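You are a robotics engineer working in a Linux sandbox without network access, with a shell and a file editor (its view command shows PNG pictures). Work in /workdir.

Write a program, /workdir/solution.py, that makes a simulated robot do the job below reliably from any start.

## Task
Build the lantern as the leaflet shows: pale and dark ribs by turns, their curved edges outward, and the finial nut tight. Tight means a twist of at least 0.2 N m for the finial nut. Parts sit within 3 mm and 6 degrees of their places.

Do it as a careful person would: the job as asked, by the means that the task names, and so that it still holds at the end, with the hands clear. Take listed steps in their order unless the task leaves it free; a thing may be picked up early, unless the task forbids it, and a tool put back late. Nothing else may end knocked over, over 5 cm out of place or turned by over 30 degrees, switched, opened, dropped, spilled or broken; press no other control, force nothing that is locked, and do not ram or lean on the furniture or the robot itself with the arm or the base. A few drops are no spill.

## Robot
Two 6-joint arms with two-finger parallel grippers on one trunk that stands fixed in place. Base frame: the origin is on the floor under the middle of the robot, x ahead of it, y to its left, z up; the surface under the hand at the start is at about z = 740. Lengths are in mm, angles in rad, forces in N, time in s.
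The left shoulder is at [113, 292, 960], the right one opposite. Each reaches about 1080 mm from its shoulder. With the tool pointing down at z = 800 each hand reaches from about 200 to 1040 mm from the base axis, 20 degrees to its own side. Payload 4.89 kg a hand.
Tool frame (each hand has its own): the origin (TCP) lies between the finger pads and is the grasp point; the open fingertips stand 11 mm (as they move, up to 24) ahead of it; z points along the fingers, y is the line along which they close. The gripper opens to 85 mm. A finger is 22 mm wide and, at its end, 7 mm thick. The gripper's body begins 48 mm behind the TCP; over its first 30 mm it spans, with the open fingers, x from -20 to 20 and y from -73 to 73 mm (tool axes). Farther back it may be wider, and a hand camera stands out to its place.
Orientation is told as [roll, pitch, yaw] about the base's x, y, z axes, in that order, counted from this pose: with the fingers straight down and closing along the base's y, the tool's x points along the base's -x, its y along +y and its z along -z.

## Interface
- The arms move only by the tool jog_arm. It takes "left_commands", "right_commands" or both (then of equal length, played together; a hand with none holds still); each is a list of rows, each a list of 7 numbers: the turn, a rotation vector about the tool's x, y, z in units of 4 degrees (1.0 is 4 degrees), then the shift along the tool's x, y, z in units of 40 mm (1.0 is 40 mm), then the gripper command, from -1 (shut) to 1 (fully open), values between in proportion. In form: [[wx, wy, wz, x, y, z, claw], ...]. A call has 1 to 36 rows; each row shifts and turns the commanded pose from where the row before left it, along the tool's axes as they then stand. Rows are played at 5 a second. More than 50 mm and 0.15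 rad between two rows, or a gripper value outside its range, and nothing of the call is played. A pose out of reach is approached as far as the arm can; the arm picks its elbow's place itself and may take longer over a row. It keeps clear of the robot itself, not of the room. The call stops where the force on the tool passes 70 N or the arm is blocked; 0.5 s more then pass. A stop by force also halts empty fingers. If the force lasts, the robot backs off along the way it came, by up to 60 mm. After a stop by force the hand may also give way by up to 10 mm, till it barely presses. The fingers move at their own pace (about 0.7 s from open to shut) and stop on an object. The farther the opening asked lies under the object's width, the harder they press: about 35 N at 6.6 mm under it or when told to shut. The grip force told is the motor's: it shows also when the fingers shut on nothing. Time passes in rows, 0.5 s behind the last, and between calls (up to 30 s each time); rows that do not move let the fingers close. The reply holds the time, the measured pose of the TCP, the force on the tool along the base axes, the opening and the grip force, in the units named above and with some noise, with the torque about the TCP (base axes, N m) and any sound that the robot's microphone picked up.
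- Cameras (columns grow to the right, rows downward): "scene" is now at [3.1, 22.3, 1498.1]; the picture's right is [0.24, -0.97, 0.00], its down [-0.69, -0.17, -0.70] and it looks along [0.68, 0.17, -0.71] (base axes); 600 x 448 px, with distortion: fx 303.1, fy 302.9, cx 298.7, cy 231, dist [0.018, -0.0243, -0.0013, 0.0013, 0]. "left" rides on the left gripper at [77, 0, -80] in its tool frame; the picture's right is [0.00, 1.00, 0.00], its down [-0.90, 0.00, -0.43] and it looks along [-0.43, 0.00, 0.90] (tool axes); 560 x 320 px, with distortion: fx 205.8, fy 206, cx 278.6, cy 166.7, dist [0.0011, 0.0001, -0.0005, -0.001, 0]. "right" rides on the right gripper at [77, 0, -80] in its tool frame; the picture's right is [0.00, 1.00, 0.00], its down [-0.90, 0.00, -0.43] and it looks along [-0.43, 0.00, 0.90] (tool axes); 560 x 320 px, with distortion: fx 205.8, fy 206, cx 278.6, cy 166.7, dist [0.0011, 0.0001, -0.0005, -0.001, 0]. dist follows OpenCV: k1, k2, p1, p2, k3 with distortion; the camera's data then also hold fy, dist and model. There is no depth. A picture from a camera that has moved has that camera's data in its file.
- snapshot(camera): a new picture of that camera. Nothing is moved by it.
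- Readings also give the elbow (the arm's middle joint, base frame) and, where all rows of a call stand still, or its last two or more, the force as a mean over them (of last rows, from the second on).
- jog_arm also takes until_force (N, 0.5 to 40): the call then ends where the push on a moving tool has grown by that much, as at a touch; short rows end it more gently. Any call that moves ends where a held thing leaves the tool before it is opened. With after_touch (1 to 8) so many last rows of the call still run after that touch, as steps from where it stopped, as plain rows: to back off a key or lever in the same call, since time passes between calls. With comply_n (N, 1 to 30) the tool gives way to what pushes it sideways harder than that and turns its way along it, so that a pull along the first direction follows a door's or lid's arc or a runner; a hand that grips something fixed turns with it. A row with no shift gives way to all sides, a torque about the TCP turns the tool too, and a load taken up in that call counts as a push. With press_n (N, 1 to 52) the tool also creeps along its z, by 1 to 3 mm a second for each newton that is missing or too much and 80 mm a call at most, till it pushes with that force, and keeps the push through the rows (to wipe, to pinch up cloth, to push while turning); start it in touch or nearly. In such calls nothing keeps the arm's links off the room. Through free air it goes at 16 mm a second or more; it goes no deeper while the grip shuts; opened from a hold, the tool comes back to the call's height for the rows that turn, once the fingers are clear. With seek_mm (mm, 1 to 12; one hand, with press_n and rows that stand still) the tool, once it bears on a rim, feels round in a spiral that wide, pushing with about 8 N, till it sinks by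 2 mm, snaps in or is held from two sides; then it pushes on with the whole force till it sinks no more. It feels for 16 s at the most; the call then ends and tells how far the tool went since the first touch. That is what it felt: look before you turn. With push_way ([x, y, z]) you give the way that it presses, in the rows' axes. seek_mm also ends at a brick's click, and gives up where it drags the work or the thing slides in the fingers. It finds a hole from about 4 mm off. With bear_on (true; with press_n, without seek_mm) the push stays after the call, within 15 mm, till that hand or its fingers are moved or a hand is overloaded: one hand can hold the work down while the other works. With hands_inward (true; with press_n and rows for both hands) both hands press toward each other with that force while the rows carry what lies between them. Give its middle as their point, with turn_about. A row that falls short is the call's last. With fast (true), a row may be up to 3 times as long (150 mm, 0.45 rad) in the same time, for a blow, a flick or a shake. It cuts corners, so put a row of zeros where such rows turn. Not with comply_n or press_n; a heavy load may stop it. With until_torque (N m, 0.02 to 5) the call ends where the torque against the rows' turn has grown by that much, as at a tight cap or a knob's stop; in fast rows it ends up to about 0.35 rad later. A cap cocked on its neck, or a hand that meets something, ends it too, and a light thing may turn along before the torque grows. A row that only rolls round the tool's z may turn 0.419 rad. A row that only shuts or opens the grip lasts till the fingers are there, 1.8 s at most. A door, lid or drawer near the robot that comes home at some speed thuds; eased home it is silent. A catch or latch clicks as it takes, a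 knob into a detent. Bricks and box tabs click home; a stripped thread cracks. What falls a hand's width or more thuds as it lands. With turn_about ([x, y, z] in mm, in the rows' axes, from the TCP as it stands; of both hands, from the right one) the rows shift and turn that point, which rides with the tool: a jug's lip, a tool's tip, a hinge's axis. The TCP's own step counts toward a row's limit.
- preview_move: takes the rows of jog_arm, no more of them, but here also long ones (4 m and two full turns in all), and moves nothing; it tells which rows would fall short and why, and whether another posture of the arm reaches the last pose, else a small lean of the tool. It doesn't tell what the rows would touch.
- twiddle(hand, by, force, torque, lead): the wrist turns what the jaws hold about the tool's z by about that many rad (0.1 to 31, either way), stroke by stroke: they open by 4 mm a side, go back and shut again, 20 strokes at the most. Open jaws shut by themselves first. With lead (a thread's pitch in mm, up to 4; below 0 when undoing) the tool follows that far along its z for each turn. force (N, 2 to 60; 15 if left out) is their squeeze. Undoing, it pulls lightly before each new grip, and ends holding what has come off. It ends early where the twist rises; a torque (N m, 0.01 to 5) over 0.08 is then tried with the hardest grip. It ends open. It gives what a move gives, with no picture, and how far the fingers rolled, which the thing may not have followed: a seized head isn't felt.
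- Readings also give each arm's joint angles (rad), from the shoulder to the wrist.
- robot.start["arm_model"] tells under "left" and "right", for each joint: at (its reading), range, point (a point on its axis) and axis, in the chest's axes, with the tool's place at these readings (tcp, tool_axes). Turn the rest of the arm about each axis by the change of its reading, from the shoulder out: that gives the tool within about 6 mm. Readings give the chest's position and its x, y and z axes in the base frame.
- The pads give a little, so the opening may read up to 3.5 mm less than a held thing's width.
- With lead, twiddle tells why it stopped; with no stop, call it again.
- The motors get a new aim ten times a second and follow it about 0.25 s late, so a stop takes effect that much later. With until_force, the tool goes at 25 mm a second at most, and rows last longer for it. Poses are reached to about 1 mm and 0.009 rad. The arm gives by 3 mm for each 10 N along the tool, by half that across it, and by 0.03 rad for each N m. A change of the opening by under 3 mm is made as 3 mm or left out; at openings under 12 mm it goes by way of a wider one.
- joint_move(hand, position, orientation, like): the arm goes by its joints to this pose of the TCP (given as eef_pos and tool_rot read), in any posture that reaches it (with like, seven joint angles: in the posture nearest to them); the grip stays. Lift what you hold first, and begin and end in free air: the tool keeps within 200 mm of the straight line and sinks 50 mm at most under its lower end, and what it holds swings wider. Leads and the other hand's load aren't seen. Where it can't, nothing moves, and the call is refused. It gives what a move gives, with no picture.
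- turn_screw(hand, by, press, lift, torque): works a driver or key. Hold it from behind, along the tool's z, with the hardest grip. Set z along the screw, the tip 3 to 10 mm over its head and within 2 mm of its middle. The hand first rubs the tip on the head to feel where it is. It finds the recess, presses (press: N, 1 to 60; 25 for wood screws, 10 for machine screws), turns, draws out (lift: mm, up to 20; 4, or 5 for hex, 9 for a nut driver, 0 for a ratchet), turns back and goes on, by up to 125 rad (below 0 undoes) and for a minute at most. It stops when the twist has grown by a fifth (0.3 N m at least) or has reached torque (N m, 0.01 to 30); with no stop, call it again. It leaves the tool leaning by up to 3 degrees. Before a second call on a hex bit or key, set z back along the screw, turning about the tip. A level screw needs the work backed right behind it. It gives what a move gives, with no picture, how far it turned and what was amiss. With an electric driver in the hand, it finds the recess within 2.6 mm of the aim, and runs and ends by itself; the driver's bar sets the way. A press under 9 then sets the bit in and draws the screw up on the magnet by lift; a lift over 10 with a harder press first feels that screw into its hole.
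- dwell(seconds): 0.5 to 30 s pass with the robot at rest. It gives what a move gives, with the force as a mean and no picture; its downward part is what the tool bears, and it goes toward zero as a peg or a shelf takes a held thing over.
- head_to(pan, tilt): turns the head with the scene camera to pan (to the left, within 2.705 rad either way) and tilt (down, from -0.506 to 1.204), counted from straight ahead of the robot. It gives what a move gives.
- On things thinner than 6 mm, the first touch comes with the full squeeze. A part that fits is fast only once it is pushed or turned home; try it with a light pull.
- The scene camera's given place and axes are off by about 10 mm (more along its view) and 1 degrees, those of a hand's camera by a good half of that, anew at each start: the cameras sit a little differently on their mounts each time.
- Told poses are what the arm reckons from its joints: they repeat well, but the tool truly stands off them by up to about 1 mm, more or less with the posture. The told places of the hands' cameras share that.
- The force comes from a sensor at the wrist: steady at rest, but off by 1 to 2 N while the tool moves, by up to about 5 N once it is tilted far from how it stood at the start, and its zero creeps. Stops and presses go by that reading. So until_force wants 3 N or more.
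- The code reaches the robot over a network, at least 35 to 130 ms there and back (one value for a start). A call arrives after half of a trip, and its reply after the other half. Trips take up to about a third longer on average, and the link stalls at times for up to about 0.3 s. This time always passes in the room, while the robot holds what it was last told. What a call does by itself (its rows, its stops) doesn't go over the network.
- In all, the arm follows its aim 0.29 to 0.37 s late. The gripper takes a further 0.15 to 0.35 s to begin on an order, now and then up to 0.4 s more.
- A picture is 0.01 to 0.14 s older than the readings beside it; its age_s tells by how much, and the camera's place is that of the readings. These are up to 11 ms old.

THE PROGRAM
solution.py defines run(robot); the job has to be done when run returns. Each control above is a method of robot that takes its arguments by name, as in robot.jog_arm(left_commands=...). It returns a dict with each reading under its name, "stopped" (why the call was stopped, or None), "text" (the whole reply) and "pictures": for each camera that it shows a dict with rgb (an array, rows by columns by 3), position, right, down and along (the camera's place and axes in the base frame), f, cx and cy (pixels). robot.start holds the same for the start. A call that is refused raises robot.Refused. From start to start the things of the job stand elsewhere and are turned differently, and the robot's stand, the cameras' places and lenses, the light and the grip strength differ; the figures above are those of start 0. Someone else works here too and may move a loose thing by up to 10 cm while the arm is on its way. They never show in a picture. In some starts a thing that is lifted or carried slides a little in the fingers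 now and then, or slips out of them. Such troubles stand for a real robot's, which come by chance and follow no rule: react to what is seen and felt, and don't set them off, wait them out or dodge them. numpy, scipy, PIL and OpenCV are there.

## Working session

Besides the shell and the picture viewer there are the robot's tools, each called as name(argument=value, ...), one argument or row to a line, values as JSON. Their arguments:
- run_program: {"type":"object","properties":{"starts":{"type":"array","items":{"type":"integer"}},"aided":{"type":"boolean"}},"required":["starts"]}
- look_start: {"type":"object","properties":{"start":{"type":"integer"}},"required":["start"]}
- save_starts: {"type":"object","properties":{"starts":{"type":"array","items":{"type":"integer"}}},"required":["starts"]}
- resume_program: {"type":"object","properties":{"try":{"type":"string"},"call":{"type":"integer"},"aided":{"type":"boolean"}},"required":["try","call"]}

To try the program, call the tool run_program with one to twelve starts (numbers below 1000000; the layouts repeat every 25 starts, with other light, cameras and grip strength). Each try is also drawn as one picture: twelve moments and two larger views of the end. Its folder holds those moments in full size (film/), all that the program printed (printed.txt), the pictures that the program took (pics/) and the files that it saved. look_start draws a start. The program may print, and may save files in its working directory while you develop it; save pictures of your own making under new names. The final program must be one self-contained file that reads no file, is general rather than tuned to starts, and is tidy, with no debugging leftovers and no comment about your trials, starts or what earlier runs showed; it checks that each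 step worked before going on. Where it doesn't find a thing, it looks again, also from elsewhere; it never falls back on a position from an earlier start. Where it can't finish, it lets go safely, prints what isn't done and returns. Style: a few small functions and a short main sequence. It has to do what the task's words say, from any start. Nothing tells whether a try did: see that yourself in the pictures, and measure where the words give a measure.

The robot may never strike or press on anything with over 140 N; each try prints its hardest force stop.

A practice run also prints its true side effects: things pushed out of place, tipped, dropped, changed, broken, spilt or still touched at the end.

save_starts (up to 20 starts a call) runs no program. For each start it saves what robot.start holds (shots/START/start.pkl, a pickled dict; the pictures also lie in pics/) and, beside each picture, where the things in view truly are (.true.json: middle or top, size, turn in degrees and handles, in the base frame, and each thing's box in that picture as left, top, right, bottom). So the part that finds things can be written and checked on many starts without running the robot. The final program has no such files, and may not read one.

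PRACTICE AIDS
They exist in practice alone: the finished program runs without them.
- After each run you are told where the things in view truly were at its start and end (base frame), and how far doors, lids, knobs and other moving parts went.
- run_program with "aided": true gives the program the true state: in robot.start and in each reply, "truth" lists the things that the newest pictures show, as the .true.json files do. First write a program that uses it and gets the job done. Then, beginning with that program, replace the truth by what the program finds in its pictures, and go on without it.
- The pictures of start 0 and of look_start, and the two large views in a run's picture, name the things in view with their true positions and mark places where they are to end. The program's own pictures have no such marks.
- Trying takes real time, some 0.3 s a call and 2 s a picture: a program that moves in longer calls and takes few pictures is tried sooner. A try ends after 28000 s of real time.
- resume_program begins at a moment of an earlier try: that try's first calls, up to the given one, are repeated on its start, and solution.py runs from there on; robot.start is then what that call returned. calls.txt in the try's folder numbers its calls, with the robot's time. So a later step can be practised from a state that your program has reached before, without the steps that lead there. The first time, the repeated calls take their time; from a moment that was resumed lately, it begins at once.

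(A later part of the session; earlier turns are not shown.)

```bash
cd /workdir; cat src/b_see.py
```

```text
# ---------------------------------------------------------------- what the parts look like

# Colours as red, green and blue over those of the wooden work surface.
WOOD, PALE, BROWN, BURNT = (1, 1, 1), (1.05, 1.08, 1.05), (.56, .46, .43), (.4, .35, .33)
GREY, WHITE, CREAM, DUSK = (.37, .42, .53), (1.16, 1.32, 1.65), (1.25, 1.37, 1.55), (.5, .52, .5)
GREEN, BRASS, PINK, BLACK = (.33, .53, .66), (.95, .85, .42), (.97, .88, .88), (.12, .11, .1)
GILT, YELLOW, ORANGE, BIRCH = (.85, .85, .72), (1.12, 1.24, 1.25), (1.25, 1.05, .4), (1.3, 1.36, 1.33)
SIDE_LIGHT = np.array([.6, .55, .47])
CHANNELS = np.array([[1 / 3, 1 / 3, 1 / 3], [-2, 2, 0], [0, -2, 2]])
SMOOTH, RIDGE, GROOVE = (1, 1, -1e4), (1, 2, -1e4), (2, 2, -1e4)

# The range of each part's brightness, and of its green and blue tints at unit brightness.
TINTS = {"puck": ((.1, .05, .15), (.75, .36, .75)), "ring": ((.6, .08, 0), (2, .3, .6)),
         "shade": ((.15, .025, -.3), (2, .22, .2)), "roof": ((.15, .45, .05), (1, 1.2, .6)),
         "crown": ((.5, -.14, -.2), (2, .09, .06)), "foot": ((.5, -.14, -.3), (2, .2, .1)),
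         "nut": ((.3, -.4, -1.5), (2, .12, -.55)), "wood": ((.35, -.2, -.35), (2, .1, .12)),
         "pale rib": ((.3, -.16, -.35), (2, .17, .12)), "dark rib": ((.1, -.8, -.5), (.7, -.16, .25))}


def edges(points, along, normals, colours, seen_with):
    """Rows of a model: a point, the edge's way, the faces to its left and right and their colours.

    The edge is seen with so many of these faces toward the eye, at least and at most, and from above a height.
    """
    columns = [points, along, *normals, *colours, seen_with]
    return np.hstack([np.broadcast_to(c, (len(points), np.shape(c)[-1])) for c in columns])


def turned(*profile):
    """The edges of a turned part, from (radius, height, colour from here on), going up its outside."""
    corners = np.array([p[:2] for p in profile], float)
    ways = unit(np.diff(corners, axis=0))
    rows = []
    for i, (across, rise) in enumerate(ways):
        (r, z), colour = corners[i], profile[i][2]
        if i:
            out, (across0, rise0) = around(int(8 + r)), ways[i - 1]
            bend = across0 * rise - rise0 * across
            rule = GROOVE if bend < 0 else SMOOTH if 0 < bend < 0.45 else RIDGE
            rows.append(edges(out * r + Z * z, np.cross(Z, out), (out * rise - Z * across, out * rise0 - Z * across0),
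                              (colour, profile[i - 1][2]), rule))
        count = int(np.ceil(norm(corners[i + 1] - corners[i]) / 6)) if rise else 0
        for share in (np.arange(count) + 0.5) / max(count, 1):
            r, z = corners[i] * (1 - share) + corners[i + 1] * share
            rows.append(edges(around(40) * r + Z * z, around(40) * across + Z * rise,
                              [around(40, side) * rise - Z * across for side in (-0.5, 0.5)], (colour, colour), SMOOTH))
    return np.vstack(rows)


def outline(corners, face, inside, outside, wall=False):
    """The edges of a polygon that runs anticlockwise on a face; with wall, the face ends there."""
    rows = []
    for a, b in zip(corners, np.roll(corners, -1, 0)):
        count, way = int(np.ceil(norm(b - a) / 7)), unit(b - a)
        points = a + np.outer(np.arange(count) + 0.5, b - a) / count
        rows.append(edges(points, way, (face, np.cross(way, face) if wall else face), (inside, outside), RIDGE))
    return np.vstack(rows)


def slots(height, face):
    slot = np.array([[-1, -1, 0], [1, -1, 0], [1, 1, 0], [-1, 1, 0]]) * [8.6, 3.4 * face[2], 0] + [SLOT_CIRCLE, 0, height]
    return np.vstack([outline(apply(pose(turn=Z * k * np.pi / 4), slot), face, BLACK, PALE) for k in range(8)])


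def crown_model():
    body = turned((0, 0, BLACK), (4, 0, PALE), (66, 0, BURNT), (66, DISC_HEIGHT, PALE), (BOSS_RADIUS, DISC_HEIGHT, PINK),
                  (BOSS_RADIUS, 20, PINK), (4, 20, BLACK), (0, 20))
    body[body[:, 2] > DISC_HEIGHT, 20] = 0
    return np.vstack([body, slots(DISC_HEIGHT, Z), slots(0, -Z)])


def rib_model(colour):
    belly = [(21 - 10 * s * s, 65 + 50 * s) for s in np.linspace(-1, 1, 15)]
    shape = [(-8, 0), (8, 0), (8, RIB_TAB), *belly, (8, RIB_SHOULDER), (8, RIB_HEIGHT), (-8, RIB_HEIGHT),
             (-8, RIB_SHOULDER), (-14, RIB_SHOULDER), (-14, RIB_TAB), (-8, RIB_TAB)]
    holes = [around(4)[:, :2] * r * 1.4 + (RIB_HOLE + Z * k * HOLE_PITCH)[::2] for k, r in zip(range(-2, 3), (2, 3, 4, 3, 2))]
    rows = []
    for side in (-1, 1):
        on_face = lambda flat: np.insert(np.array(flat, float)[::-side], 1, 3 * side, axis=1)
        rows.append(outline(on_face(shape), Y * side, colour, BURNT, wall=True))
        rows += [outline(on_face(hole), Y * side, BLACK, colour) for hole in holes]
    return np.vstack(rows)


MODELS = {
    "foot": np.vstack([turned((0, -20, BURNT), (66, -20, BURNT), (66, 0, PALE), (ROD_RADIUS, 0, BRASS),
                              (ROD_RADIUS, ROD_TOP, BRASS), (0, ROD_TOP)), slots(0, Z)]),
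    "puck": turned((0, 0, BLACK), (4, 0, GREY), (25.5, 0, GREY), (25.5, 17, GREY), (11, 17, GILT), (8, 17, GREY),
                   (4, 17, BLACK), (0, 17)),
    "ring": turned((0, 0, BURNT), (4, 0, WHITE), (21, 0, WHITE), (21, 12, WHITE), (16.7, 12, YELLOW), (12.5, 12, WHITE),
                   (4, 12, BURNT), (0, 12)),
    "shade": turned((0, 0, DUSK), (26.5, 0, CREAM), (29.5, 0, CREAM), (29.5, 98, CREAM), (26.5, 98, DUSK), (0, 98)),
    "roof": turned((0, 0, BLACK), (4, 0, GREEN), (29, 0, GREEN), (29, 7, GREEN), (9, 22, GREEN), (4, 22, BLACK), (0, 22)),
    "nut": turned((0, 5.5, ORANGE), (13, 5.5, ORANGE), (13, 16.5, BRASS), (10.8, 20.6, BRASS), (6.8, 23.3, BRASS),
                  (2.7, 24.7, BRASS), (0, 25)),
    "crown": crown_model(), "pale rib": rib_model(BIRCH), "dark rib": rib_model(BROWN)}


@lru_cache(None)
def features(kind):
    """The pieces of a model that all have to show. A rib has holes, two long edges and two ends."""
    model = MODELS[kind]
    if "rib" not in kind:
        return [model]
    across, along = np.abs(model[:, :3] - RIB_HOLE).T[::2]
    piece = np.select([along > 49.9, across < 7, model[:, 0] < 0], [0, 1, 2], 3)
    return [model[piece == k] for k in range(4)]


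# ---------------------------------------------------------------- pictures

class View:
    """A picture of the hand's camera, its colours counted against the wood in it."""

    def __init__(self, picture, tool, gap, mount):
        self.told = pose(picture["position"])
        self.told[:3, :3] = np.transpose([picture["right"], picture["down"], picture["along"]])
        self.mount, self.lens = mount, picture
        rgb = picture["rgb"].astype(np.float32)
        red, green, blue = rgb.transpose(2, 0, 1)
        wood = rgb[(green > 0.72 * red) & (blue < 0.88 * green) & (blue > 0.45 * red) & (red > np.median(red))]
        self.colour = (rgb / np.median(wood if len(wood) else rgb[0], axis=0) @ CHANNELS.T).astype(np.float32)
        self.fingers, self.blurs = finger_solids(tool, gap), {}
        self.ignore()

    @property
    def eye(self):
        return self.told @ self.mount

    def project(self, points):
        q, lens = apply(inv(self.eye), points), self.lens
        x, y = (np.clip(q[..., i] / np.maximum(q[..., 2], 1), -2, 2) for i in (0, 1))
        k1, k2, p1, p2 = lens["dist"][:4]
        r2 = x * x + y * y
        grow = 1 + r2 * (k1 + k2 * r2) + 2 * p1 * y + 2 * p2 * x
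        return np.stack([(x * grow + p2 * r2) * lens["f"] + lens["cx"], (y * grow + p1 * r2) * lens["fy"] + lens["cy"]], -1)

    def ignore(self, solids=()):
        """From now on, leaves out the pixels that show the fingers or these solids."""
        self.free = np.ones(self.colour.shape[:2], np.uint8)
        for solid in [*self.fingers, *solids]:
            corners = np.rint(self.project(corners_of(solid, 1.2))).astype(np.int32)
            cv2.fillConvexPoly(self.free, cv2.convexHull(corners), 0)

    def shows(self, pixels):
        return lookup(self.free, pixels) > 0

    def coloured(self, kind):
        """The pixels that have the colour of this kind of part."""
        colour = self.blurred(1)
        return cv2.inRange(np.dstack([colour[..., 0], colour[..., 1:] / np.maximum(colour[..., :1], 0.25)]), *TINTS[kind])

    def blurred(self, step):
        if step not in self.blurs:
            self.blurs[step] = cv2.GaussianBlur(self.colour, (0, 0), 0.5 * step + 0.2)
        return self.blurs[step]


def lookup(image, pixels):
    """The image's values at any array of pixel places; zero outside it."""
    flat = pixels.reshape(-1, 2).astype(np.float32)
    padded = np.resize(flat, (len(flat) // 1024 + 1, 1024, 2))
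    values = cv2.remap(image, padded, None, cv2.INTER_LINEAR).reshape(-1, *image.shape[2:])
    return values[:len(flat)].reshape(pixels.shape[:-1] + image.shape[2:])


# ---------------------------------------------------------------- fitting a model's edges to pictures

def match(view, model, poses, step, reach=4):
    """Seeks each visible edge point of the model at each pose along its normal, in steps of so many pixels.

    Gives for each: the pose's number, the point and the normal in the part's frame, how far off the edge
    was found (mm), a weight for that, how well the edge shows in place (0 to 1) and how well it should.
    """
    R, origin = poses[:, :3, :3], poses[:, :3, 3]
    eye = np.einsum("hji,hj->hi", R, view.eye[:3, 3] - origin)
    left, right = (eye @ n.T > (n * model[:, :3]).sum(1) for n in (model[:, 6:9], model[:, 9:12]))
    count = left.astype(np.int8) + right
    k, i = np.nonzero((count >= model[:, 18]) & (count <= model[:, 19]) & (eye[:, 2:] > model[:, 20]))
    world = lambda local: np.einsum("nij,nj->ni", R[k], local) + origin[k]
    pixel = view.project(world(model[i, :3]))
    shown = view.shows(pixel)
    k, i, pixel = k[shown], i[shown], pixel[shown]
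    row = model[i]
    point, ray = row[:, :3], row[:, :3] - eye[k]
    across = np.cross(row[:, 3:6], unit(ray))
    normal = unit(across + 1e-9)
    way = view.project(world(point + normal)) - pixel
    lit = lambda n, colour: colour * (SIDE_LIGHT + (1 - SIDE_LIGHT) * (R[k, 2] * n).sum(1, keepdims=True))
    contrast = (np.where(left[k, i, None], lit(row[:, 6:9], row[:, 12:15]), WOOD)
                - np.where(right[k, i, None], lit(row[:, 9:12], row[:, 15:18]), WOOD)) @ CHANNELS.T
    contrast[:, 0] -= np.clip(contrast[:, 0], -0.15, 0.15)
    size = norm(contrast) + 0.05
    places = np.arange(-reach - 1, reach + 2) * step
    colours = lookup(view.blurred(step), pixel[:, None] + unit(way + 1e-9)[:, None] * places[:, None])
    profile = np.einsum("nsc,nc->ns", colours, contrast / size[:, None] ** 2)
    rise = profile[:, 2:] - profile[:, :-2]
    strength = np.clip(rise / (0.2 * min(step, 2)), 0, 1)
    best = np.argmax(np.sqrt(np.clip(rise, 0, 1)) / (1 + (np.arange(-reach, reach + 1) / (1.5 * reach)) ** 2), 1)
    n, middle = np.arange(len(k)), np.clip(best, 1, 2 * reach - 1)
    a, b, c = (rise[n, middle + d] for d in (-1, 0, 1))
    off = middle - reach + np.clip((c - a) / np.maximum(2 * (2 * b - a - c), 1e-6), -1, 1)
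    due = norm(across) * np.minimum(size / 0.5, 1)
    weight = due * strength[n, best] / (1 + (off / 2) ** 2) * (norm(way) / step) ** 2
    return k, point, normal, off * step / (norm(way) + 1e-6), weight, strength[:, reach] / (1 + (off / 2) ** 2), due


def sums(k, count, values):
    return sparse.csr_matrix((np.ones(len(k)), (k, np.arange(len(k)))), (count, len(k))) @ values


def fit(kind, views, starts, steps=(2, 2, 1, 1, 1), slack=(30, 30, 30, 0.5, 0.5, 0.5), thin=1, axes=np.eye(3)):
    """Draws each start pose onto the edges in the views; slack is how far it may well shift and turn on the axes."""
    poses, centre = np.array(starts, float).reshape(-1, 4, 4), middle_of(kind)
    scaled = np.kron(np.eye(2), axes) / slack
    stiff, gone = scaled @ scaled.T, np.zeros((len(poses), 6))
    for step in steps:
        k, point, normal, off, weight = map(np.concatenate, list(zip(*(match(v, MODELS[kind][::thin], poses, step)
                                                                       for v in views)))[:5])
        rows = np.c_[normal, np.cross(point - centre, normal), off]
        total = sums(k, len(poses), ((weight[:, None] * rows[:, :6])[:, :, None] * rows[:, None]).reshape(-1, 42))
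        total = total.reshape(-1, 6, 7)
        change = np.linalg.solve(total[..., :6] + stiff, (total[..., 6] - gone @ stiff)[..., None])[..., 0]
        move = np.tile(np.eye(4), (len(poses), 1, 1))
        move[:, :3, :3] = Rotation.from_rotvec(change[:, 3:]).as_matrix()
        move[:, :3, 3] = centre + change[:, :3] - move[:, :3, :3] @ centre
        poses, gone = poses @ move, gone + change
    return poses


def inner_points(kind):
    if "rib" in kind:
        return block([-7, 10], [0], [30, 52, 78, 100])[:, :3]
    if kind == "shade":
        return np.outer([15, 30, 50, 68, 83], Z)
    radius, height = {"puck": (18, 8), "ring": (15, 6), "roof": (20, 7), "nut": (5, 14)}.get(kind, (30, 2))
    return around(6) * radius + Z * height


def tinted(kind, views, points):
    """The share of each group of points at which the views show the part's colour."""
    total = count = 0
    for view in views:
        pixels = view.project(points)
        total = total + (lookup(view.coloured(kind) * view.free, pixels) > 0).sum(-1)
        count = count + view.shows(pixels).sum(-1)
    return (total + 0.7) / (count + 1)


def edge_share(model, views, poses, step=1, thin=1):
    """The share of the model's edges that the views show at each pose; rather low if few of them are in sight."""
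    k, *_, shown, due = map(np.concatenate, zip(*(match(view, model[::thin], poses, step, 2) for view in views)))
    doubt = (8 + 2 * len(views)) / thin
    return (sums(k, len(poses), shown * due) + 0.2 * doubt) / (sums(k, len(poses), due) + doubt)


def likeness(kind, views, poses, step=1, thin=1):
    """How well the views show the part at each pose, by its edges and its colour."""
    poses = np.reshape(poses, (-1, 4, 4))
    shares = [edge_share(piece, views, poses, step, thin) for piece in features(kind)]
    inside = np.einsum("hij,pj->hpi", poses[:, :3, :3], inner_points(kind)) + poses[:, None, :3, 3]
    return np.prod(shares, 0) ** (1 / len(shares)) * np.minimum(0.3 + tinted(kind, views, inside), 1)


def middle_of(kind):
    return Z * (0 if kind == "foot" else RIB_HEIGHT / 2 if "rib" in kind else SIZE[kind][1] / 2)


def calibrate(views, foot):
    """Fits the foot's pose and the camera's true place on its mount, which all views share."""
    mount = views[0].mount
    stiff = np.diag(1 / np.square([50, 50, 50, 1e-4, 1e-4, 1, 10, 10, 10, 0.02, 0.02, 0.02]))
    for step in (3, 3, 2, 2, 2, 1, 1, 1, 1):
        A, b = stiff.copy(), np.zeros(12)
        for view in views:
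            _, point, normal, off, weight, *_ = match(view, MODELS["foot"], foot[None], step)
            to_eye = inv(view.eye) @ foot
            seen, facing = apply(to_eye, point), normal @ to_eye[:3, :3].T
            rows = np.c_[normal, np.cross(point, normal), -facing, -np.cross(seen, facing)]
            A, b = A + rows.T * weight @ rows, b + rows.T * weight @ off
        change = np.linalg.solve(A, b)
        foot = foot @ pose(change[:3], Z * change[5])
        mount[:] = mount @ pose(change[6:9], change[9:])
        for view in views:
            view.ignore()
    return foot


# ---------------------------------------------------------------- searching for a part

def busy(views, points):
    """How much of an edge the views show near each point."""
    total = count = 0
    for view in views:
        slope = np.sqrt(np.square(np.gradient(view.blurred(1), axis=(0, 1))).sum((0, 3)))
        pixels = view.project(points)
        near = cv2.GaussianBlur(np.clip(slope / 0.04 - 0.7, 0, 1) * view.free, (0, 0), 3)
        total, count = total + np.sqrt(lookup(near, pixels)), count + view.shows(pixels)
    return total / (count + 0.5)


def lies(kind, tips):
    """The part's poses over a spot of a level surface, tipped by these angles, in all directions."""
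    spins = {"foot": (0, 15, 30), "crown": (0, 15, 30)}.get(kind, (0, 90, 180, 270) if "rib" in kind else (0,))
    poses = []
    for tip in tips:
        count = max(1, round(np.sin(tip * DEG) * (16 if "rib" in kind or kind == "shade" else 8)))
        for turn in np.arange(count) * 2 * np.pi / count:
            for spin in spins:
                T = pose(turn=Z * turn) @ pose(turn=X * tip * DEG) @ pose(turn=Z * spin * DEG) @ pose(-middle_of(kind))
                poses.append(pose(-Z * apply(T, MODELS[kind][:, :3])[:, 2].min()) @ T)
    return np.array(poses)


def flipped(kind, T):
    return T @ pose(2 * middle_of(kind), X * np.pi)


def doubles(kind, T):
    """T and the poses in which the part would look much the same."""
    if "rib" in kind:
        return [T] + [T @ pose(RIB_HOLE, axis * np.pi) @ pose(-RIB_HOLE) for axis in (X, Y, Z)]
    if kind == "crown":
        return [T, T @ pose(Z * DISC_HEIGHT, X * np.pi)]
    return [T] if kind in ("shade", "nut") else [T, flipped(kind, T)]


def flat_ribs(view, spots):
    """Poses of a rib that lies near these spots, wherever the view shows a row of five dark dots."""
    (yy, xy), (_, xx) = map(np.gradient, np.gradient(view.blurred(3)[..., 0]))
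    dots = cv2.dilate(np.maximum(xx + yy - np.hypot(xx - yy, 2 * xy), 0) ** 0.1 * view.free, np.ones((3, 3)))
    places = (spots[:, None] + block(*2 * [np.arange(-9, 10, 3)], [0, BOARD_HEIGHT])[:, :3]).reshape(-1, 3)
    places, ways = places[np.argsort(-lookup(dots, view.project(places)))[:1500]], around(90)[:45]
    rows = lookup(dots, view.project(places[:, None, None] + ways[:, None] * np.c_[-2:3] * HOLE_PITCH)).prod(2)
    best = zip(*np.unravel_index(np.argsort(-rows, axis=None)[:12], rows.shape))
    return [T for at, way in best
            for T in doubles("rib", frame(places[at] - 3 * Z, ways[way], np.cross(Z, ways[way])) @ pose(-RIB_HOLE))]


def search(kind, views, spots, tips, tries, hints=()):
    """The likeliest poses of a part that rests near these spots or hinted poses, best first, and their likeness."""
    turns = lies(kind, tips)
    sharp = MODELS[kind][MODELS[kind][:, 19] == 2, :3]
    marks = np.array([apply(T, sharp[np.linspace(0, len(sharp) - 1, 13).astype(int)]) for T in turns])
    inside = np.array([apply(T, inner_points(kind)) for T in turns])
    promise = busy(views, spots[:, None, None] + marks).mean(2) * (0.1 + tinted(kind, views, spots[:, None, None] + inside))
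    at, way = np.unravel_index(np.argsort(-promise, axis=None)[:tries], promise.shape)
    poses = turns[way]
    poses[:, :3, 3] += spots[at]
    thin = 7 if len(MODELS[kind]) > 500 else 3
    poses = np.concatenate([fit(kind, views, batch, (3, 3, 2), (20, 20, 20, 0.1, 0.1, 0.1), thin)
                            for batch in np.array_split(poses, len(poses) // 500 + 1)])
    poses = [*fit(kind, views, [*poses[np.argsort(-likeness(kind, views, poses, 2, thin))[:40]], *hints]), *hints]
    score = likeness(kind, views, poses)
    return np.array(poses)[np.argsort(-score)], np.sort(score)[::-1]


def levelled(kind, T):
    """The nearest pose in which the part would rest on a level surface."""
    axis = T[:3, np.argmax(np.abs(T[2, :3]))] if "rib" in kind else T[:3, 2]
    if tilt_of(np.abs(axis)) > 45 * DEG:
        axis = unit(Z - axis * axis[2])
    middle = apply(T, middle_of(kind))
    return pose(middle, np.cross(axis * np.sign(axis[2]), Z)) @ pose(-middle) @ T


def refine(kind, views, T):
    """The pose near T that the views show best, and its likeness; a level pose is favoured."""
    free = fit(kind, views, T)[0]
    level = levelled(kind, free)
    level = fit(kind, views, level, (1, 1, 1), (9, 9, 9, 1e-5, 1e-5, 0.05), axes=level[:3, :3].T)[0]
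    free_score, level_score = likeness(kind, views, [free, level])
    return (level, level_score) if level_score > free_score - (0.08 if kind == "nut" else 0.025) else (free, free_score)
```

```bash
cd /workdir; cat src/c_bench.py
```

```text
# ---------------------------------------------------------------- what is where

class Part:
    """A part, where it was last seen or put, whether that place is sure, and where the fingertips have tried for it."""

    def __init__(self, kind, T, sure=False):
        self.kind, self.pose, self.sure = kind, T, sure
        self.tight, self.mounted, self.tried = kind != "nut", False, []

    @property
    def middle(self):
        return apply(self.pose, middle_of(self.kind))


class Bench:
    """The kit's board (x along it, y away from the robot, z = 0 on its top) and all that is on and around it."""

    GRID = np.moveaxis(np.mgrid[-500:521:10, -100:471:10, -BOARD_HEIGHT:271:10], 0, -1)

    def __init__(self, board):
        self.foot, self.parts, self.right_hand = up(board, FOOT_HEIGHT), [], []
        self.to_grid, self.to_clutter = inv(board), np.full(self.GRID.shape[:3], 999.0)
        self.place(board)

    def place(self, board):
        self.board = board
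        self.flats = [box(board, (-900, -900, -200), (900, 900, -BOARD_HEIGHT)),
                      box(board, (-340, -105, -BOARD_HEIGHT), (340, 175, 0))]
        self.rim = [box(board, (u, n, -BOARD_HEIGHT), (u + 85, n, 1)) for u in range(-340, 340, 85) for n in (-105, 175)]
        self.fittings = [box(board, (u - 13, -65, 0), (u + 13, 125, 16)) for u in RACKS]
        self.fittings += [box(board @ pose(turn=Z * a * DEG), (66, -10, 0), (74, 10, 16)) for a in (45, 135, 225, 315)]

    def move_foot(self, foot):
        """Takes along what is mounted on the foot. A level foot that has moved far has moved with the board."""
        change, self.foot = foot @ inv(self.foot), foot
        with_board = tilt_of(foot[:3, 2]) < DEG and norm((foot - self.board)[:2, 3]) > 5
        for part in self.parts:
            if part.mounted or with_board and self.over_board(part.middle[None]).all():
                part.pose = change @ part.pose
        if with_board:
            self.place(pose((foot - self.board)[:3, 3] * [1, 1, 0]) @ self.board)

    def over_board(self, points):
        return distances(np.c_[points[:, :2], np.tile([self.board[2, 3] - 1, 0], (len(points), 1))], self.flats[1]) < 0

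    def surfaces(self):
        return self.flats + [drum(self.foot, 66, -FOOT_HEIGHT, 0)]

    def things(self, but=None):
        parts = [solid for part in self.parts if part is not but for solid in solids_of(part.kind, part.pose)]
        return [drum(self.foot, ROD_RADIUS, 0, ROD_TOP)] + self.fittings + parts + self.right_hand

    def room(self, balls, things):
        """How far these balls are from these things and from the clutter."""
        cells = (apply(self.to_grid, balls[:, :3]) - self.GRID[0, 0, 0]) / 10
        clutter = ndimage.map_coordinates(self.to_clutter, cells.T, order=0, cval=999) - balls[:, 3]
        return min(clearance(balls, things), clutter.min())

    def carve(self, views):
        """Maps the clutter on the table: columns in which no view sees through to bare wood."""
        wood = seen = False
        for view in views:
            view.ignore(self.things())
            patches = ndimage.label(ndimage.binary_erosion(view.coloured("wood")))[0]
            bare = (patches > 0) * (np.bincount(patches.ravel())[patches] > 3000) * view.free
            pixels = view.project(apply(self.board, self.GRID))
            wood, seen = wood | (lookup(bare, pixels) > 0), seen | view.shows(pixels[:, :, :1])
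        ground = np.c_[apply(self.board, self.GRID[:, :, 0].reshape(-1, 3)), np.full(seen.size, 20)]
        known = np.min([distances(ground, solid) for solid in self.flats[1:] + self.things()], 0) < 0
        filled = np.logical_and.accumulate(~wood & seen & ~known.reshape(seen.shape), 2)
        if filled.any():
            self.to_clutter = ndimage.distance_transform_edt(~filled, 10) - 10

    def screens(self, part):
        """The things that could hide the part. The crown's thin disc is left out, as the part may lie on it."""
        return [solid for solid in self.things(part) if solid[1][2] > DISC_HEIGHT / 2]

    def hide_others(self, part, views):
        """Has the views ignore what stands between them and the part, and the board's dark edge beside a fallen rib."""
        beside = self.rim * ("rib" in part.kind and bool(part.middle[2] < self.board[2, 3] + 2))
        for view in views:
            way = unit((view.eye[:3, 3] - part.middle) * [1, 1, 0.3])
            view.ignore(beside + [solid for solid in self.screens(part) if (inv(solid[0])[:3, 3] - part.middle) @ way > 0])

    def spots(self, spread=1):
        """Points on the table, the board and the lantern."""
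        points = apply(self.board, block(np.arange(-400 * spread, 401 * spread, 20), np.arange(-140, 341, 20), [-4])[:, :3])
        crowned = any(part.mounted for part in self.parts if part.kind == "crown")
        on_lantern = norm((points - self.foot[:3, 3])[:, :2]) < 66
        points[on_lantern, 2] = self.foot[2, 3] + crowned * (SEAT["crown"] + DISC_HEIGHT)
        return points

    def inland(self, point):
        """How far the point lies inside the line beyond which a falling part might leave the table."""
        return apply(inv(self.board), point)[1] + 70

    def is_flat(self, point, radius):
        """Whether the table or the board, and nothing else, lies under a circle round this point."""
        on_board = self.over_board(point + radius * around(12))
        return on_board.all() == on_board.any() and point[2] < self.board[2, 3] + 5

    def free_spots(self, part):
        """Places on the board where the part could be set down, the roomiest first."""
        radius = 66 if "rib" in part.kind else SIZE[part.kind][0]
        points = apply(self.board, block(np.arange(-200, 201, 25), np.arange(-90 + radius, 161 - radius, 25), [0])[:, :3])
        balls = np.c_[points + Z * 15, np.full(len(points), radius)]
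        room = np.min([distances(balls, solid) for solid in self.surfaces()[2:] + self.things(part)], 0)
        order = np.argsort(norm(points - SHOULDER) / 10 - np.minimum(room, 50))
        return points[order[room[order] > 10]]

    def seats(self, part):
        """The poses that the part may take in the lantern."""
        turns = [self.foot @ pose(turn=Z * k * np.pi / 4) for k in range(8)]
        if "rib" in part.kind:
            return self.vacant(part, [T @ pose([SLOT_CIRCLE, 0, -RIB_TAB]) for T in turns[part.kind == "pale rib"::2]])
        seats = [up(T, SEAT[part.kind]) for T in turns]
        return seats + [flipped(part.kind, T) for T in seats if part.kind == "shade"]

    def open_slots(self, rib):
        in_foot = [self.foot @ pose(turn=Z * k * np.pi / 4) @ pose([SLOT_CIRCLE, 0, -RIB_TAB]) for k in range(8)]
        return self.vacant(rib, in_foot + rack_places(self.board))

    def vacant(self, rib, slots):
        others = [other.middle for other in self.parts if other is not rib and "rib" in other.kind]
        return [T for T in slots if norm(others - apply(T, middle_of("rib"))).min() > 15]

    def support(self, part, T):
        """The gap between the part at this pose and what it could rest on; below zero if it would be inside."""
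        if "rib" in part.kind and any(norm((T - slot)[:3, 3]) < 8 for slot in self.open_slots(part)):
            return 0
        return clearance(moved(T, part_balls(part.kind)), self.things(part)[1:] + self.surfaces())

    def seated(self, part):
        return part.tight and any(same_place(part.kind, part.pose, T, 3) for T in self.seats(part))

    def depth(self, kind, T):
        """How far a part at this pose is down in its slot or on the rod."""
        off_axis, height = norm((T - self.foot)[:2, 3]), apply(T, middle_of(kind))[2] - middle_of(kind)[2] - self.foot[2, 3]
        if "rib" in kind:
            return RIB_TAB * (off_axis < 66)
        return ROD_TOP - height if off_axis < SIZE[kind][0] else 0


def rack_places(board):
    return [board @ pose([u, n, 1], Z * np.pi * (u < 0)) for u in RACKS for n in RACK_SLOTS]


def same_place(kind, A, B, within):
    """Whether two poses of a part differ by less than so many mm, and twice as many degrees."""
    D = inv(A) @ B
    turn = norm(turn_of(D)) if "rib" in kind else tilt_of(D[:3, 2])
    return norm(apply(D, middle_of(kind)) - middle_of(kind)) < within and turn < 2 * within * DEG


# ---------------------------------------------------------------- planning grips

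# A grip's pose is the tool's in the part's frame. One that is taken askew becomes squared as the part is lifted.
Grip = namedtuple("Grip", "pose width cost squared", defaults=[None])
APPROACH, LIFT, HOVER, SLIDE, RELEASE, PUSH = 60, 45, 26, 20, 14, 55
LEANS, MOST_LEAN = np.arange(-50, 51, 5) * DEG, 56 * DEG
FINGERTIP_HEIGHTS = {"puck": (2, 6), "ring": (2, 5), "shade": (70,), "crown": (8, 11), "roof": (1.5, 3), "nut": (2, 6)}


def grips_at(floor, width, cost, leans=LEANS, corner=9):
    """Grips that close along the y of the frame floor, with the pads' lowest corner in its xy plane."""
    for lean in leans:
        x = corner * np.clip(lean / 0.45, -1, 1)
        tips = hand_pose(Z * (11 - abs(x)) * abs(np.sin(lean)), 0, lean)
        yield Grip(floor @ tips @ pose([-x, 0, -fingertip(width)]), width, cost)


def on_tab(grip, shoulder):
    """The grip, shifted toward the rib's end until the pads are clear of the shoulder at this height."""
    edge, outward = block([-11], [-3, 0, 3], [shoulder]), Z * np.sign(shoulder - RIB_HEIGHT / 2)
    while clearance(edge, finger_solids(grip.pose, grip.width)) < 1.5:
        grip = grip._replace(pose=pose(outward) @ grip.pose)
    return grip


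def rib_grips():
    """Grips on the faces, from an end or a long edge, and grips across the long edges or a tab."""
    floors = [(frame([x, 0, z], Z * way, X), RIB_THICKNESS, cost)
              for x, z, way, cost in ((0, 97, 1, 0), (9, 98, 1, 2), (11, 103, 1, 5), (0, 27, -1, 4))]
    for side in (1, -1):
        floors += [(frame([3.5 + side * inset, 0, z], X * side, Z), RIB_THICKNESS, cost)
                   for z in (25, 62, 85, 105) for inset, cost in ((-2, 8), (7, 14))]
        for z in (20, 30, 50, 65, 82, 97, 110):
            belly = 21 - 10 * ((z - 65) / 50) ** 2
            floors.append((frame([(belly - 14) / 2, -1.5 * side, z], Y * side, Z), belly + 14, 8 + abs(z - 70) / 5))
        floors += [(frame([0, -1.5 * side, z], Y * side, Z), TAB_WIDTH, 22) for z in (RIB_TAB, RIB_SHOULDER)]
    for floor, width, cost in floors:
        for turn in (0, np.pi):
            for grip in grips_at(floor @ pose(turn=Z * turn), width, cost, corner=9 * (width > RIB_THICKNESS)):
                yield on_tab(grip, floor[2, 3]) if width == TAB_WIDTH else grip


def round_grips(kind):
    width = 2 * (BOSS_RADIUS if kind == "crown" else SIZE[kind][0])
    heights = FINGERTIP_HEIGHTS[kind]
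    for turn in np.arange(24) * 15 * DEG:
        spin = pose(turn=Z * turn)
        for cost, height in enumerate(heights):
            yield from grips_at(up(spin, height), width, 5 * cost, corner=4 if kind == "nut" else 9)
        if kind != "crown":
            yield from grips_at(flipped(kind, spin) @ pose(Z * heights[0]), width, 0, LEANS if kind == "shade" else LEANS[2::4])
            for along in (Z, -Z):
                yield from grips_at(spin @ frame(middle_of(kind) - 8 * X, X, along), width, 5, [0])


def on_rim(way, side, slant, overlap):
    """A grip on the faces of the crown's disc, from its flat side at this slant, with one finger close past the rim."""
    z, lower = Z * np.sin(slant) - way * np.cos(slant), way * np.sin(slant) + Z * np.cos(slant)
    edge = way * SIZE["crown"][0] + Z * DISC_HEIGHT - lower * (10.5 if slant else DISC_HEIGHT / 2)
    return Grip(frame(edge + z * (overlap - fingertip(DISC_HEIGHT)), z, np.cross(way, Z * side)), DISC_HEIGHT, slant / DEG)


@lru_cache(None)
def grips_of(kind):
    on_rims = [on_rim(way, side, slant * DEG, overlap)._replace(squared=on_rim(way, side, 0, overlap))
               for way in around(24) for side in (1, -1) for slant, overlap in ((12, 16), (24, 13), (35, 9))]
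    return list(rib_grips() if "rib" in kind else round_grips(kind)) + on_rims * (kind == "crown")


def holds_of(kind):
    """Grips for the right hand, which is level while it holds the part upright."""
    if "rib" in kind:
        return [Grip(frame([3.5 - side * 11, 0, z], X * side, -Z), RIB_THICKNESS, z / 5) for side in (1, -1) for z in (22, 55)]
    radius, height = SIZE[kind]
    if kind == "shade":
        return [Grip(frame(Z * (49 - end * 35) - way * 8, way, -Z * end), 2 * radius, 0) for way in around(8) for end in (1, -1)]
    if kind == "crown":
        return [on_rim(way, side, 0, 18) for way in around(24) for side in (1, -1)]
    return [Grip(frame(middle_of(kind) - way * 17, way, np.cross(way, Z * side)), height, 0)
            for way in around(24) for side in (1, -1)]


def pads_at(T, width):
    return apply(T, [[0, side * width / 2, fingertip(width)] for side in (-1, 1)])


def repeats(T, width, tried):
    """How often the fingertips have already been where this pose and width would put them."""
    return sum(min(norm(pads - pads_at(T, width)[::order]).max() for order in (1, -1)) < 7 for pads in tried)


def release_gap(grip):
    return min(grip.width + RELEASE, WIDE_OPEN)


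def strain(T):
    """What speaks against a tool pose: leaning, and a last joint near its limit."""
    return tilt_of(-T[:3, 2]) / (4 * DEG) + twist_of(T) ** 2


def in_reach(T, rise):
    return tilt_of(-T[:3, 2]) < MOST_LEAN and all(map(reachable, (T, back(T, APPROACH), up(T, rise))))


def room_for(bench, things, T, width, opening, rise):
    """The room that the hand has at T, coming open along its fingers and leaving shut upward, or the other way round."""
    balls = np.vstack([hand_balls([back(T, d) for d in (0, 15, 35, APPROACH)], opening),
                       hand_balls([up(T, h) for h in np.linspace(0, rise, 2 + int(rise / 35))], width)])
    return bench.room(balls, things) if clearance(balls, bench.surfaces()) > -0.3 else -1


def rise_for(bench, kind, T):
    return max(LIFT, bench.depth(kind, T) + HOVER)


def picks(bench, part, at, grips):
    """Those of the grips that can take the part from this pose, with the opening to come with, the best first."""
    found, things, rise = [], bench.things(part), rise_for(bench, part.kind, at)
    for cost, _, grip in sorted((grip.cost + strain(at @ grip.pose), i, grip) for i, grip in enumerate(grips)):
        while found and found[0][0] <= cost:
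            yield found.pop(0)[1:]
        T = at @ grip.pose
        for spare, extra in ((20, 0), (9, 10)) if in_reach(T, rise) else ():
            opening = min(grip.width + spare, WIDE_OPEN)
            room = room_for(bench, things, T, grip.width, opening, rise)
            if room > 1.5 and clearance(hand_balls([T], opening), solids_of(part.kind, at)) > -0.5:
                found.append((cost + extra + max(0, 14 - room), grip, opening))
                found.sort(key=lambda entry: entry[0])
                break
    yield from (entry[1:] for entry in found)


def best_place(bench, part, grip, targets):
    """Of these places for the part, one where the hand can put it with this grip, or None."""
    things = bench.things(part)
    effort = lambda target: strain(target @ grip.pose) + norm(target[:2, 3] - part.pose[:2, 3]) / 20
    for target in sorted(targets, key=effort):
        T, rise = target @ grip.pose, bench.depth(part.kind, target) + HOVER
        if in_reach(T, rise) and room_for(bench, things, T, grip.width, release_gap(grip), rise) > 2.5:
            return target
    return None


def plan_carry(bench, part, at, grips, targets):
    """The best grip and opening that get the part from this pose to one of the targets, and that target."""
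    rod, ends = bench.things()[:1], targets[:1] + targets[-1:]
    suits = lambda T: tilt_of(-T[:3, 2]) < MOST_LEAN and clearance(moved(T, BODY_BALLS), rod) > 5.5
    for grip, opening in picks(bench, part, at, [grip for grip in grips if any(suits(T @ grip.pose) for T in ends)]):
        target = best_place(bench, part, grip, targets)
        if target is not None:
            return grip, opening, target
    return None


def plan_seating(bench, part, at, grips):
    if part.kind == "nut":  # It has to be turned about its axis, and only a flat surface vouches for that.
        square = tilt_of(at[:3, 2]) < DEG and bench.is_flat(at[:3, 3], 16)
        grips = [grip for grip in grips if square and tilt_of(-grip.pose[:3, 2]) < DEG]
    return plan_carry(bench, part, at, grips, bench.seats(part))


def plan_regrip(bench, part, grips):
    """A plan that stands the part on the board, at a spot from which it can be seated."""
    for spot in bench.free_spots(part)[:8] if "rib" not in part.kind else ():
        if plan_seating(bench, part, pose(spot), grips_of(part.kind)):
            shift = pose(spot - bench.foot[:3, 3] - Z * SEAT[part.kind])
            return plan_carry(bench, part, part.pose, grips, [shift @ T for T in bench.seats(part)])
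    return None


def vise_poses(bench):
    """The right hand level over the board, at each roll that its wrist allows."""
    point = apply(bench.board, [140, 30, 260])
    level = frame(point, (point - SHOULDER * [1, -1, 1]) * [1, 1, 0], -Z)
    return [level @ pose(turn=Z * roll * DEG) for roll in range(-135, 136, 15)]


def plan_handover(bench, part, grips):
    """A grip and opening for the left hand, and the grip and pose in which the right hand takes the part over."""
    meetings = [(hold, R, R @ inv(hold.pose)) for hold in holds_of(part.kind) for R in vise_poses(bench)]
    for grip, opening in picks(bench, part, part.pose, grips):
        held = (grip.squared or grip).pose
        for hold, R, place in sorted(meetings, key=lambda meeting: meeting[0].cost + strain(meeting[2] @ held))[:20]:
            T = place @ held
            other = hand_solids(R, release_gap(hold)) + hand_solids(back(R, 40), release_gap(hold))
            if in_reach(T, 0) and clearance(hand_balls([T, back(T, 30)], release_gap(grip)), other) > 2:
                return grip, opening, hold, R
    return None


def pushing_poses(part, point, way):
    """Poses in which the shut fingers stand just behind this point of the part, the handiest first."""
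    solids, fingers = solids_of(part.kind, part.pose), finger_balls(0)
    leans = [(0, 0)] + [(yaw, lean) for yaw in range(0, 360, 30) for lean in (20, 35, 50)]
    poses = [hand_pose(point, yaw * DEG, lean * DEG) @ pose(-Z * fingertip(0), Z * spin * DEG)
             for yaw, lean in leans for spin in (0, 90, 180, 270)]
    for T in sorted(poses, key=strain):
        T = up(T, point[2] - 0.5 - moved(T, fingers)[:, 2].min())
        for behind in (pose(-way * distance) @ T for distance in range(10, 90, 3)):
            if clearance(moved(behind, fingers), solids) > 3:
                yield behind
                break


def plan_push(bench, part):
    """The start and end of a push that gets a part which can't be gripped more into the open."""
    things, balls = bench.things(part), moved(part.pose, part_balls(part.kind))
    points = apply(part.pose, [Z * 5, RIB_HOLE, Z * (RIB_HEIGHT - 5)] if "rib" in part.kind else [middle_of(part.kind)])
    room = lambda balls: bench.room(balls, things + bench.flats[1:] * int(part.middle[2] < bench.board[2, 3]))
    pushes = []
    for point in points:
        near = balls[norm(balls[:, :3] - point) < (45 if "rib" in part.kind else np.inf)]
        for way in around(16):
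            rooms = [room(moved(pose(way * length), near)) for length in (0, 10, 25, PUSH)]
            inland = bench.inland(part.middle + (PUSH - norm(point - part.middle) / 2) * way)
            if inland > -62 and min(rooms) > min(0, rooms[0]) - 3:
                pushes.append((rooms[-1] + room(moved(pose(PUSH * way + Z * 70), near)) / 2 + min(0, inland) / 3, point, way))
    for _, point, way in sorted(pushes, key=lambda push: -push[0]):
        for T in pushing_poses(part, point, way):
            stages = [pose(way * length) @ T for length in (0, PUSH / 2, PUSH)]
            if not repeats(T, 0, part.tried) and all(in_reach(S, LIFT) and room_for(bench, things, S, 0, 0, LIFT) > 1.5 for S in stages):
                return T, stages[-1]
    return None


# ---------------------------------------------------------------- planning paths and views

def lifted(T, height):
    """The pose raised to this height, and drawn in as far as the arm needs."""
    T = up(T, max(0, height - T[2, 3]))
    while spare_reach(T) < 10:
        T = pose(5 * unit((SHOULDER - T[:3, 3]) * [1, 1, 0])) @ T
    return T


def detours(bench, A, B):
    """Ways from A to B: straight, round the lantern away from the table's edge, ever higher, or first aside."""
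    yield [B]
    low = max(A[2, 3], B[2, 3])
    for height in low + np.array([0, 25, 50, 85, 125, 175, 230]):
        a, b = lifted(A, height), lifted(B, height)
        yield [a, b, B]
        steps = between(a, b)
        middle = steps[len(steps) // 2]
        corners = [np.r_[bench.foot[:2, 3] + radius * way[:2], height] for radius in (125, 170) for way in around(12)]
        length = lambda corner: norm(corner - a[:3, 3]) + norm(corner - b[:3, 3]) - 3 * min(0, bench.inland(corner))
        for corner in sorted(corners, key=length)[:8] if height < low + 30 else ():
            yield [a, pose(corner - middle[:3, 3]) @ middle, b, B]
    for aside in (pose(way * distance) @ A for distance in (60, 130) for way in around(8)):
        yield from ([aside, lifted(aside, height), lifted(B, height), B] for height in (low, low + 85))


def clear_path(bench, A, B, gap, part=None, load=()):
    """The first of the detours that keeps the hand and its load well clear of everything."""
    things = bench.things(part) + bench.surfaces()
    room = lambda T: bench.room(hand_balls([T], gap, load), things)
    near_a, near_b = room(A) - 2, room(B) - 2
    for margin in (14, 6, 2):
        need = lambda T: min(margin, near_a + 0.1 * norm((T - A)[:3, 3]), near_b + 0.1 * norm((T - B)[:3, 3]))
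        for path in detours(bench, A, B):
            poses = [T for ends in zip([A] + path, path) for T in between(*ends, 12, 0.08)]
            if all(reachable(T, 2) and room(T) > need(T) for first in range(5) for T in poses[first::5]):
                return path
    raise Trouble("there is no clear way for the hand")


def viewpoint(target, yaw, slant, distance):
    """The tool pose from which the camera has the target in the part of its picture that the fingers leave free."""
    camera = target - distance * hand_pose(target, yaw, slant)[:3, 2]
    return hand_pose(camera, yaw, slant - 12 * DEG) @ pose(-CAMERA)


def close_viewpoint(bench, part, now, taken):
    """A free pose with a clear sight of the part, from another side than the camera's places so far, or None."""
    options, things = [], bench.things(part)[1:]
    for yaw in np.arange(12) * 30 * DEG:
        for slant, distance in ((25, 250), (40, 260), (50, 300), (62, 260), (12, 300), (30, 330)):
            T = viewpoint(part.middle, yaw, slant * DEG, distance)
            way = unit(apply(T, CAMERA) - part.middle)
            if reachable(T):
                alike = max([way @ unit(eye - part.middle) - 0.75 for eye in taken] + [0])
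                hidden = max(0, -clearance(beads(part.middle + way * 20, part.middle + way * 200, 15, 12), things))
                facing = abs(way @ part.pose[:3, 1]) * ("rib" in part.kind)
                options.append((abs(twist_of(T) - twist_of(now)) + 25 * alike + distance / 50 + hidden / 3 - 4 * facing, T))
    for _, T in sorted(options, key=lambda option: option[0]):
        if bench.room(hand_balls([T], WIDE_OPEN, [finger_balls(0)]), bench.things() + bench.surfaces()) > 25:
            return T
    return None
```

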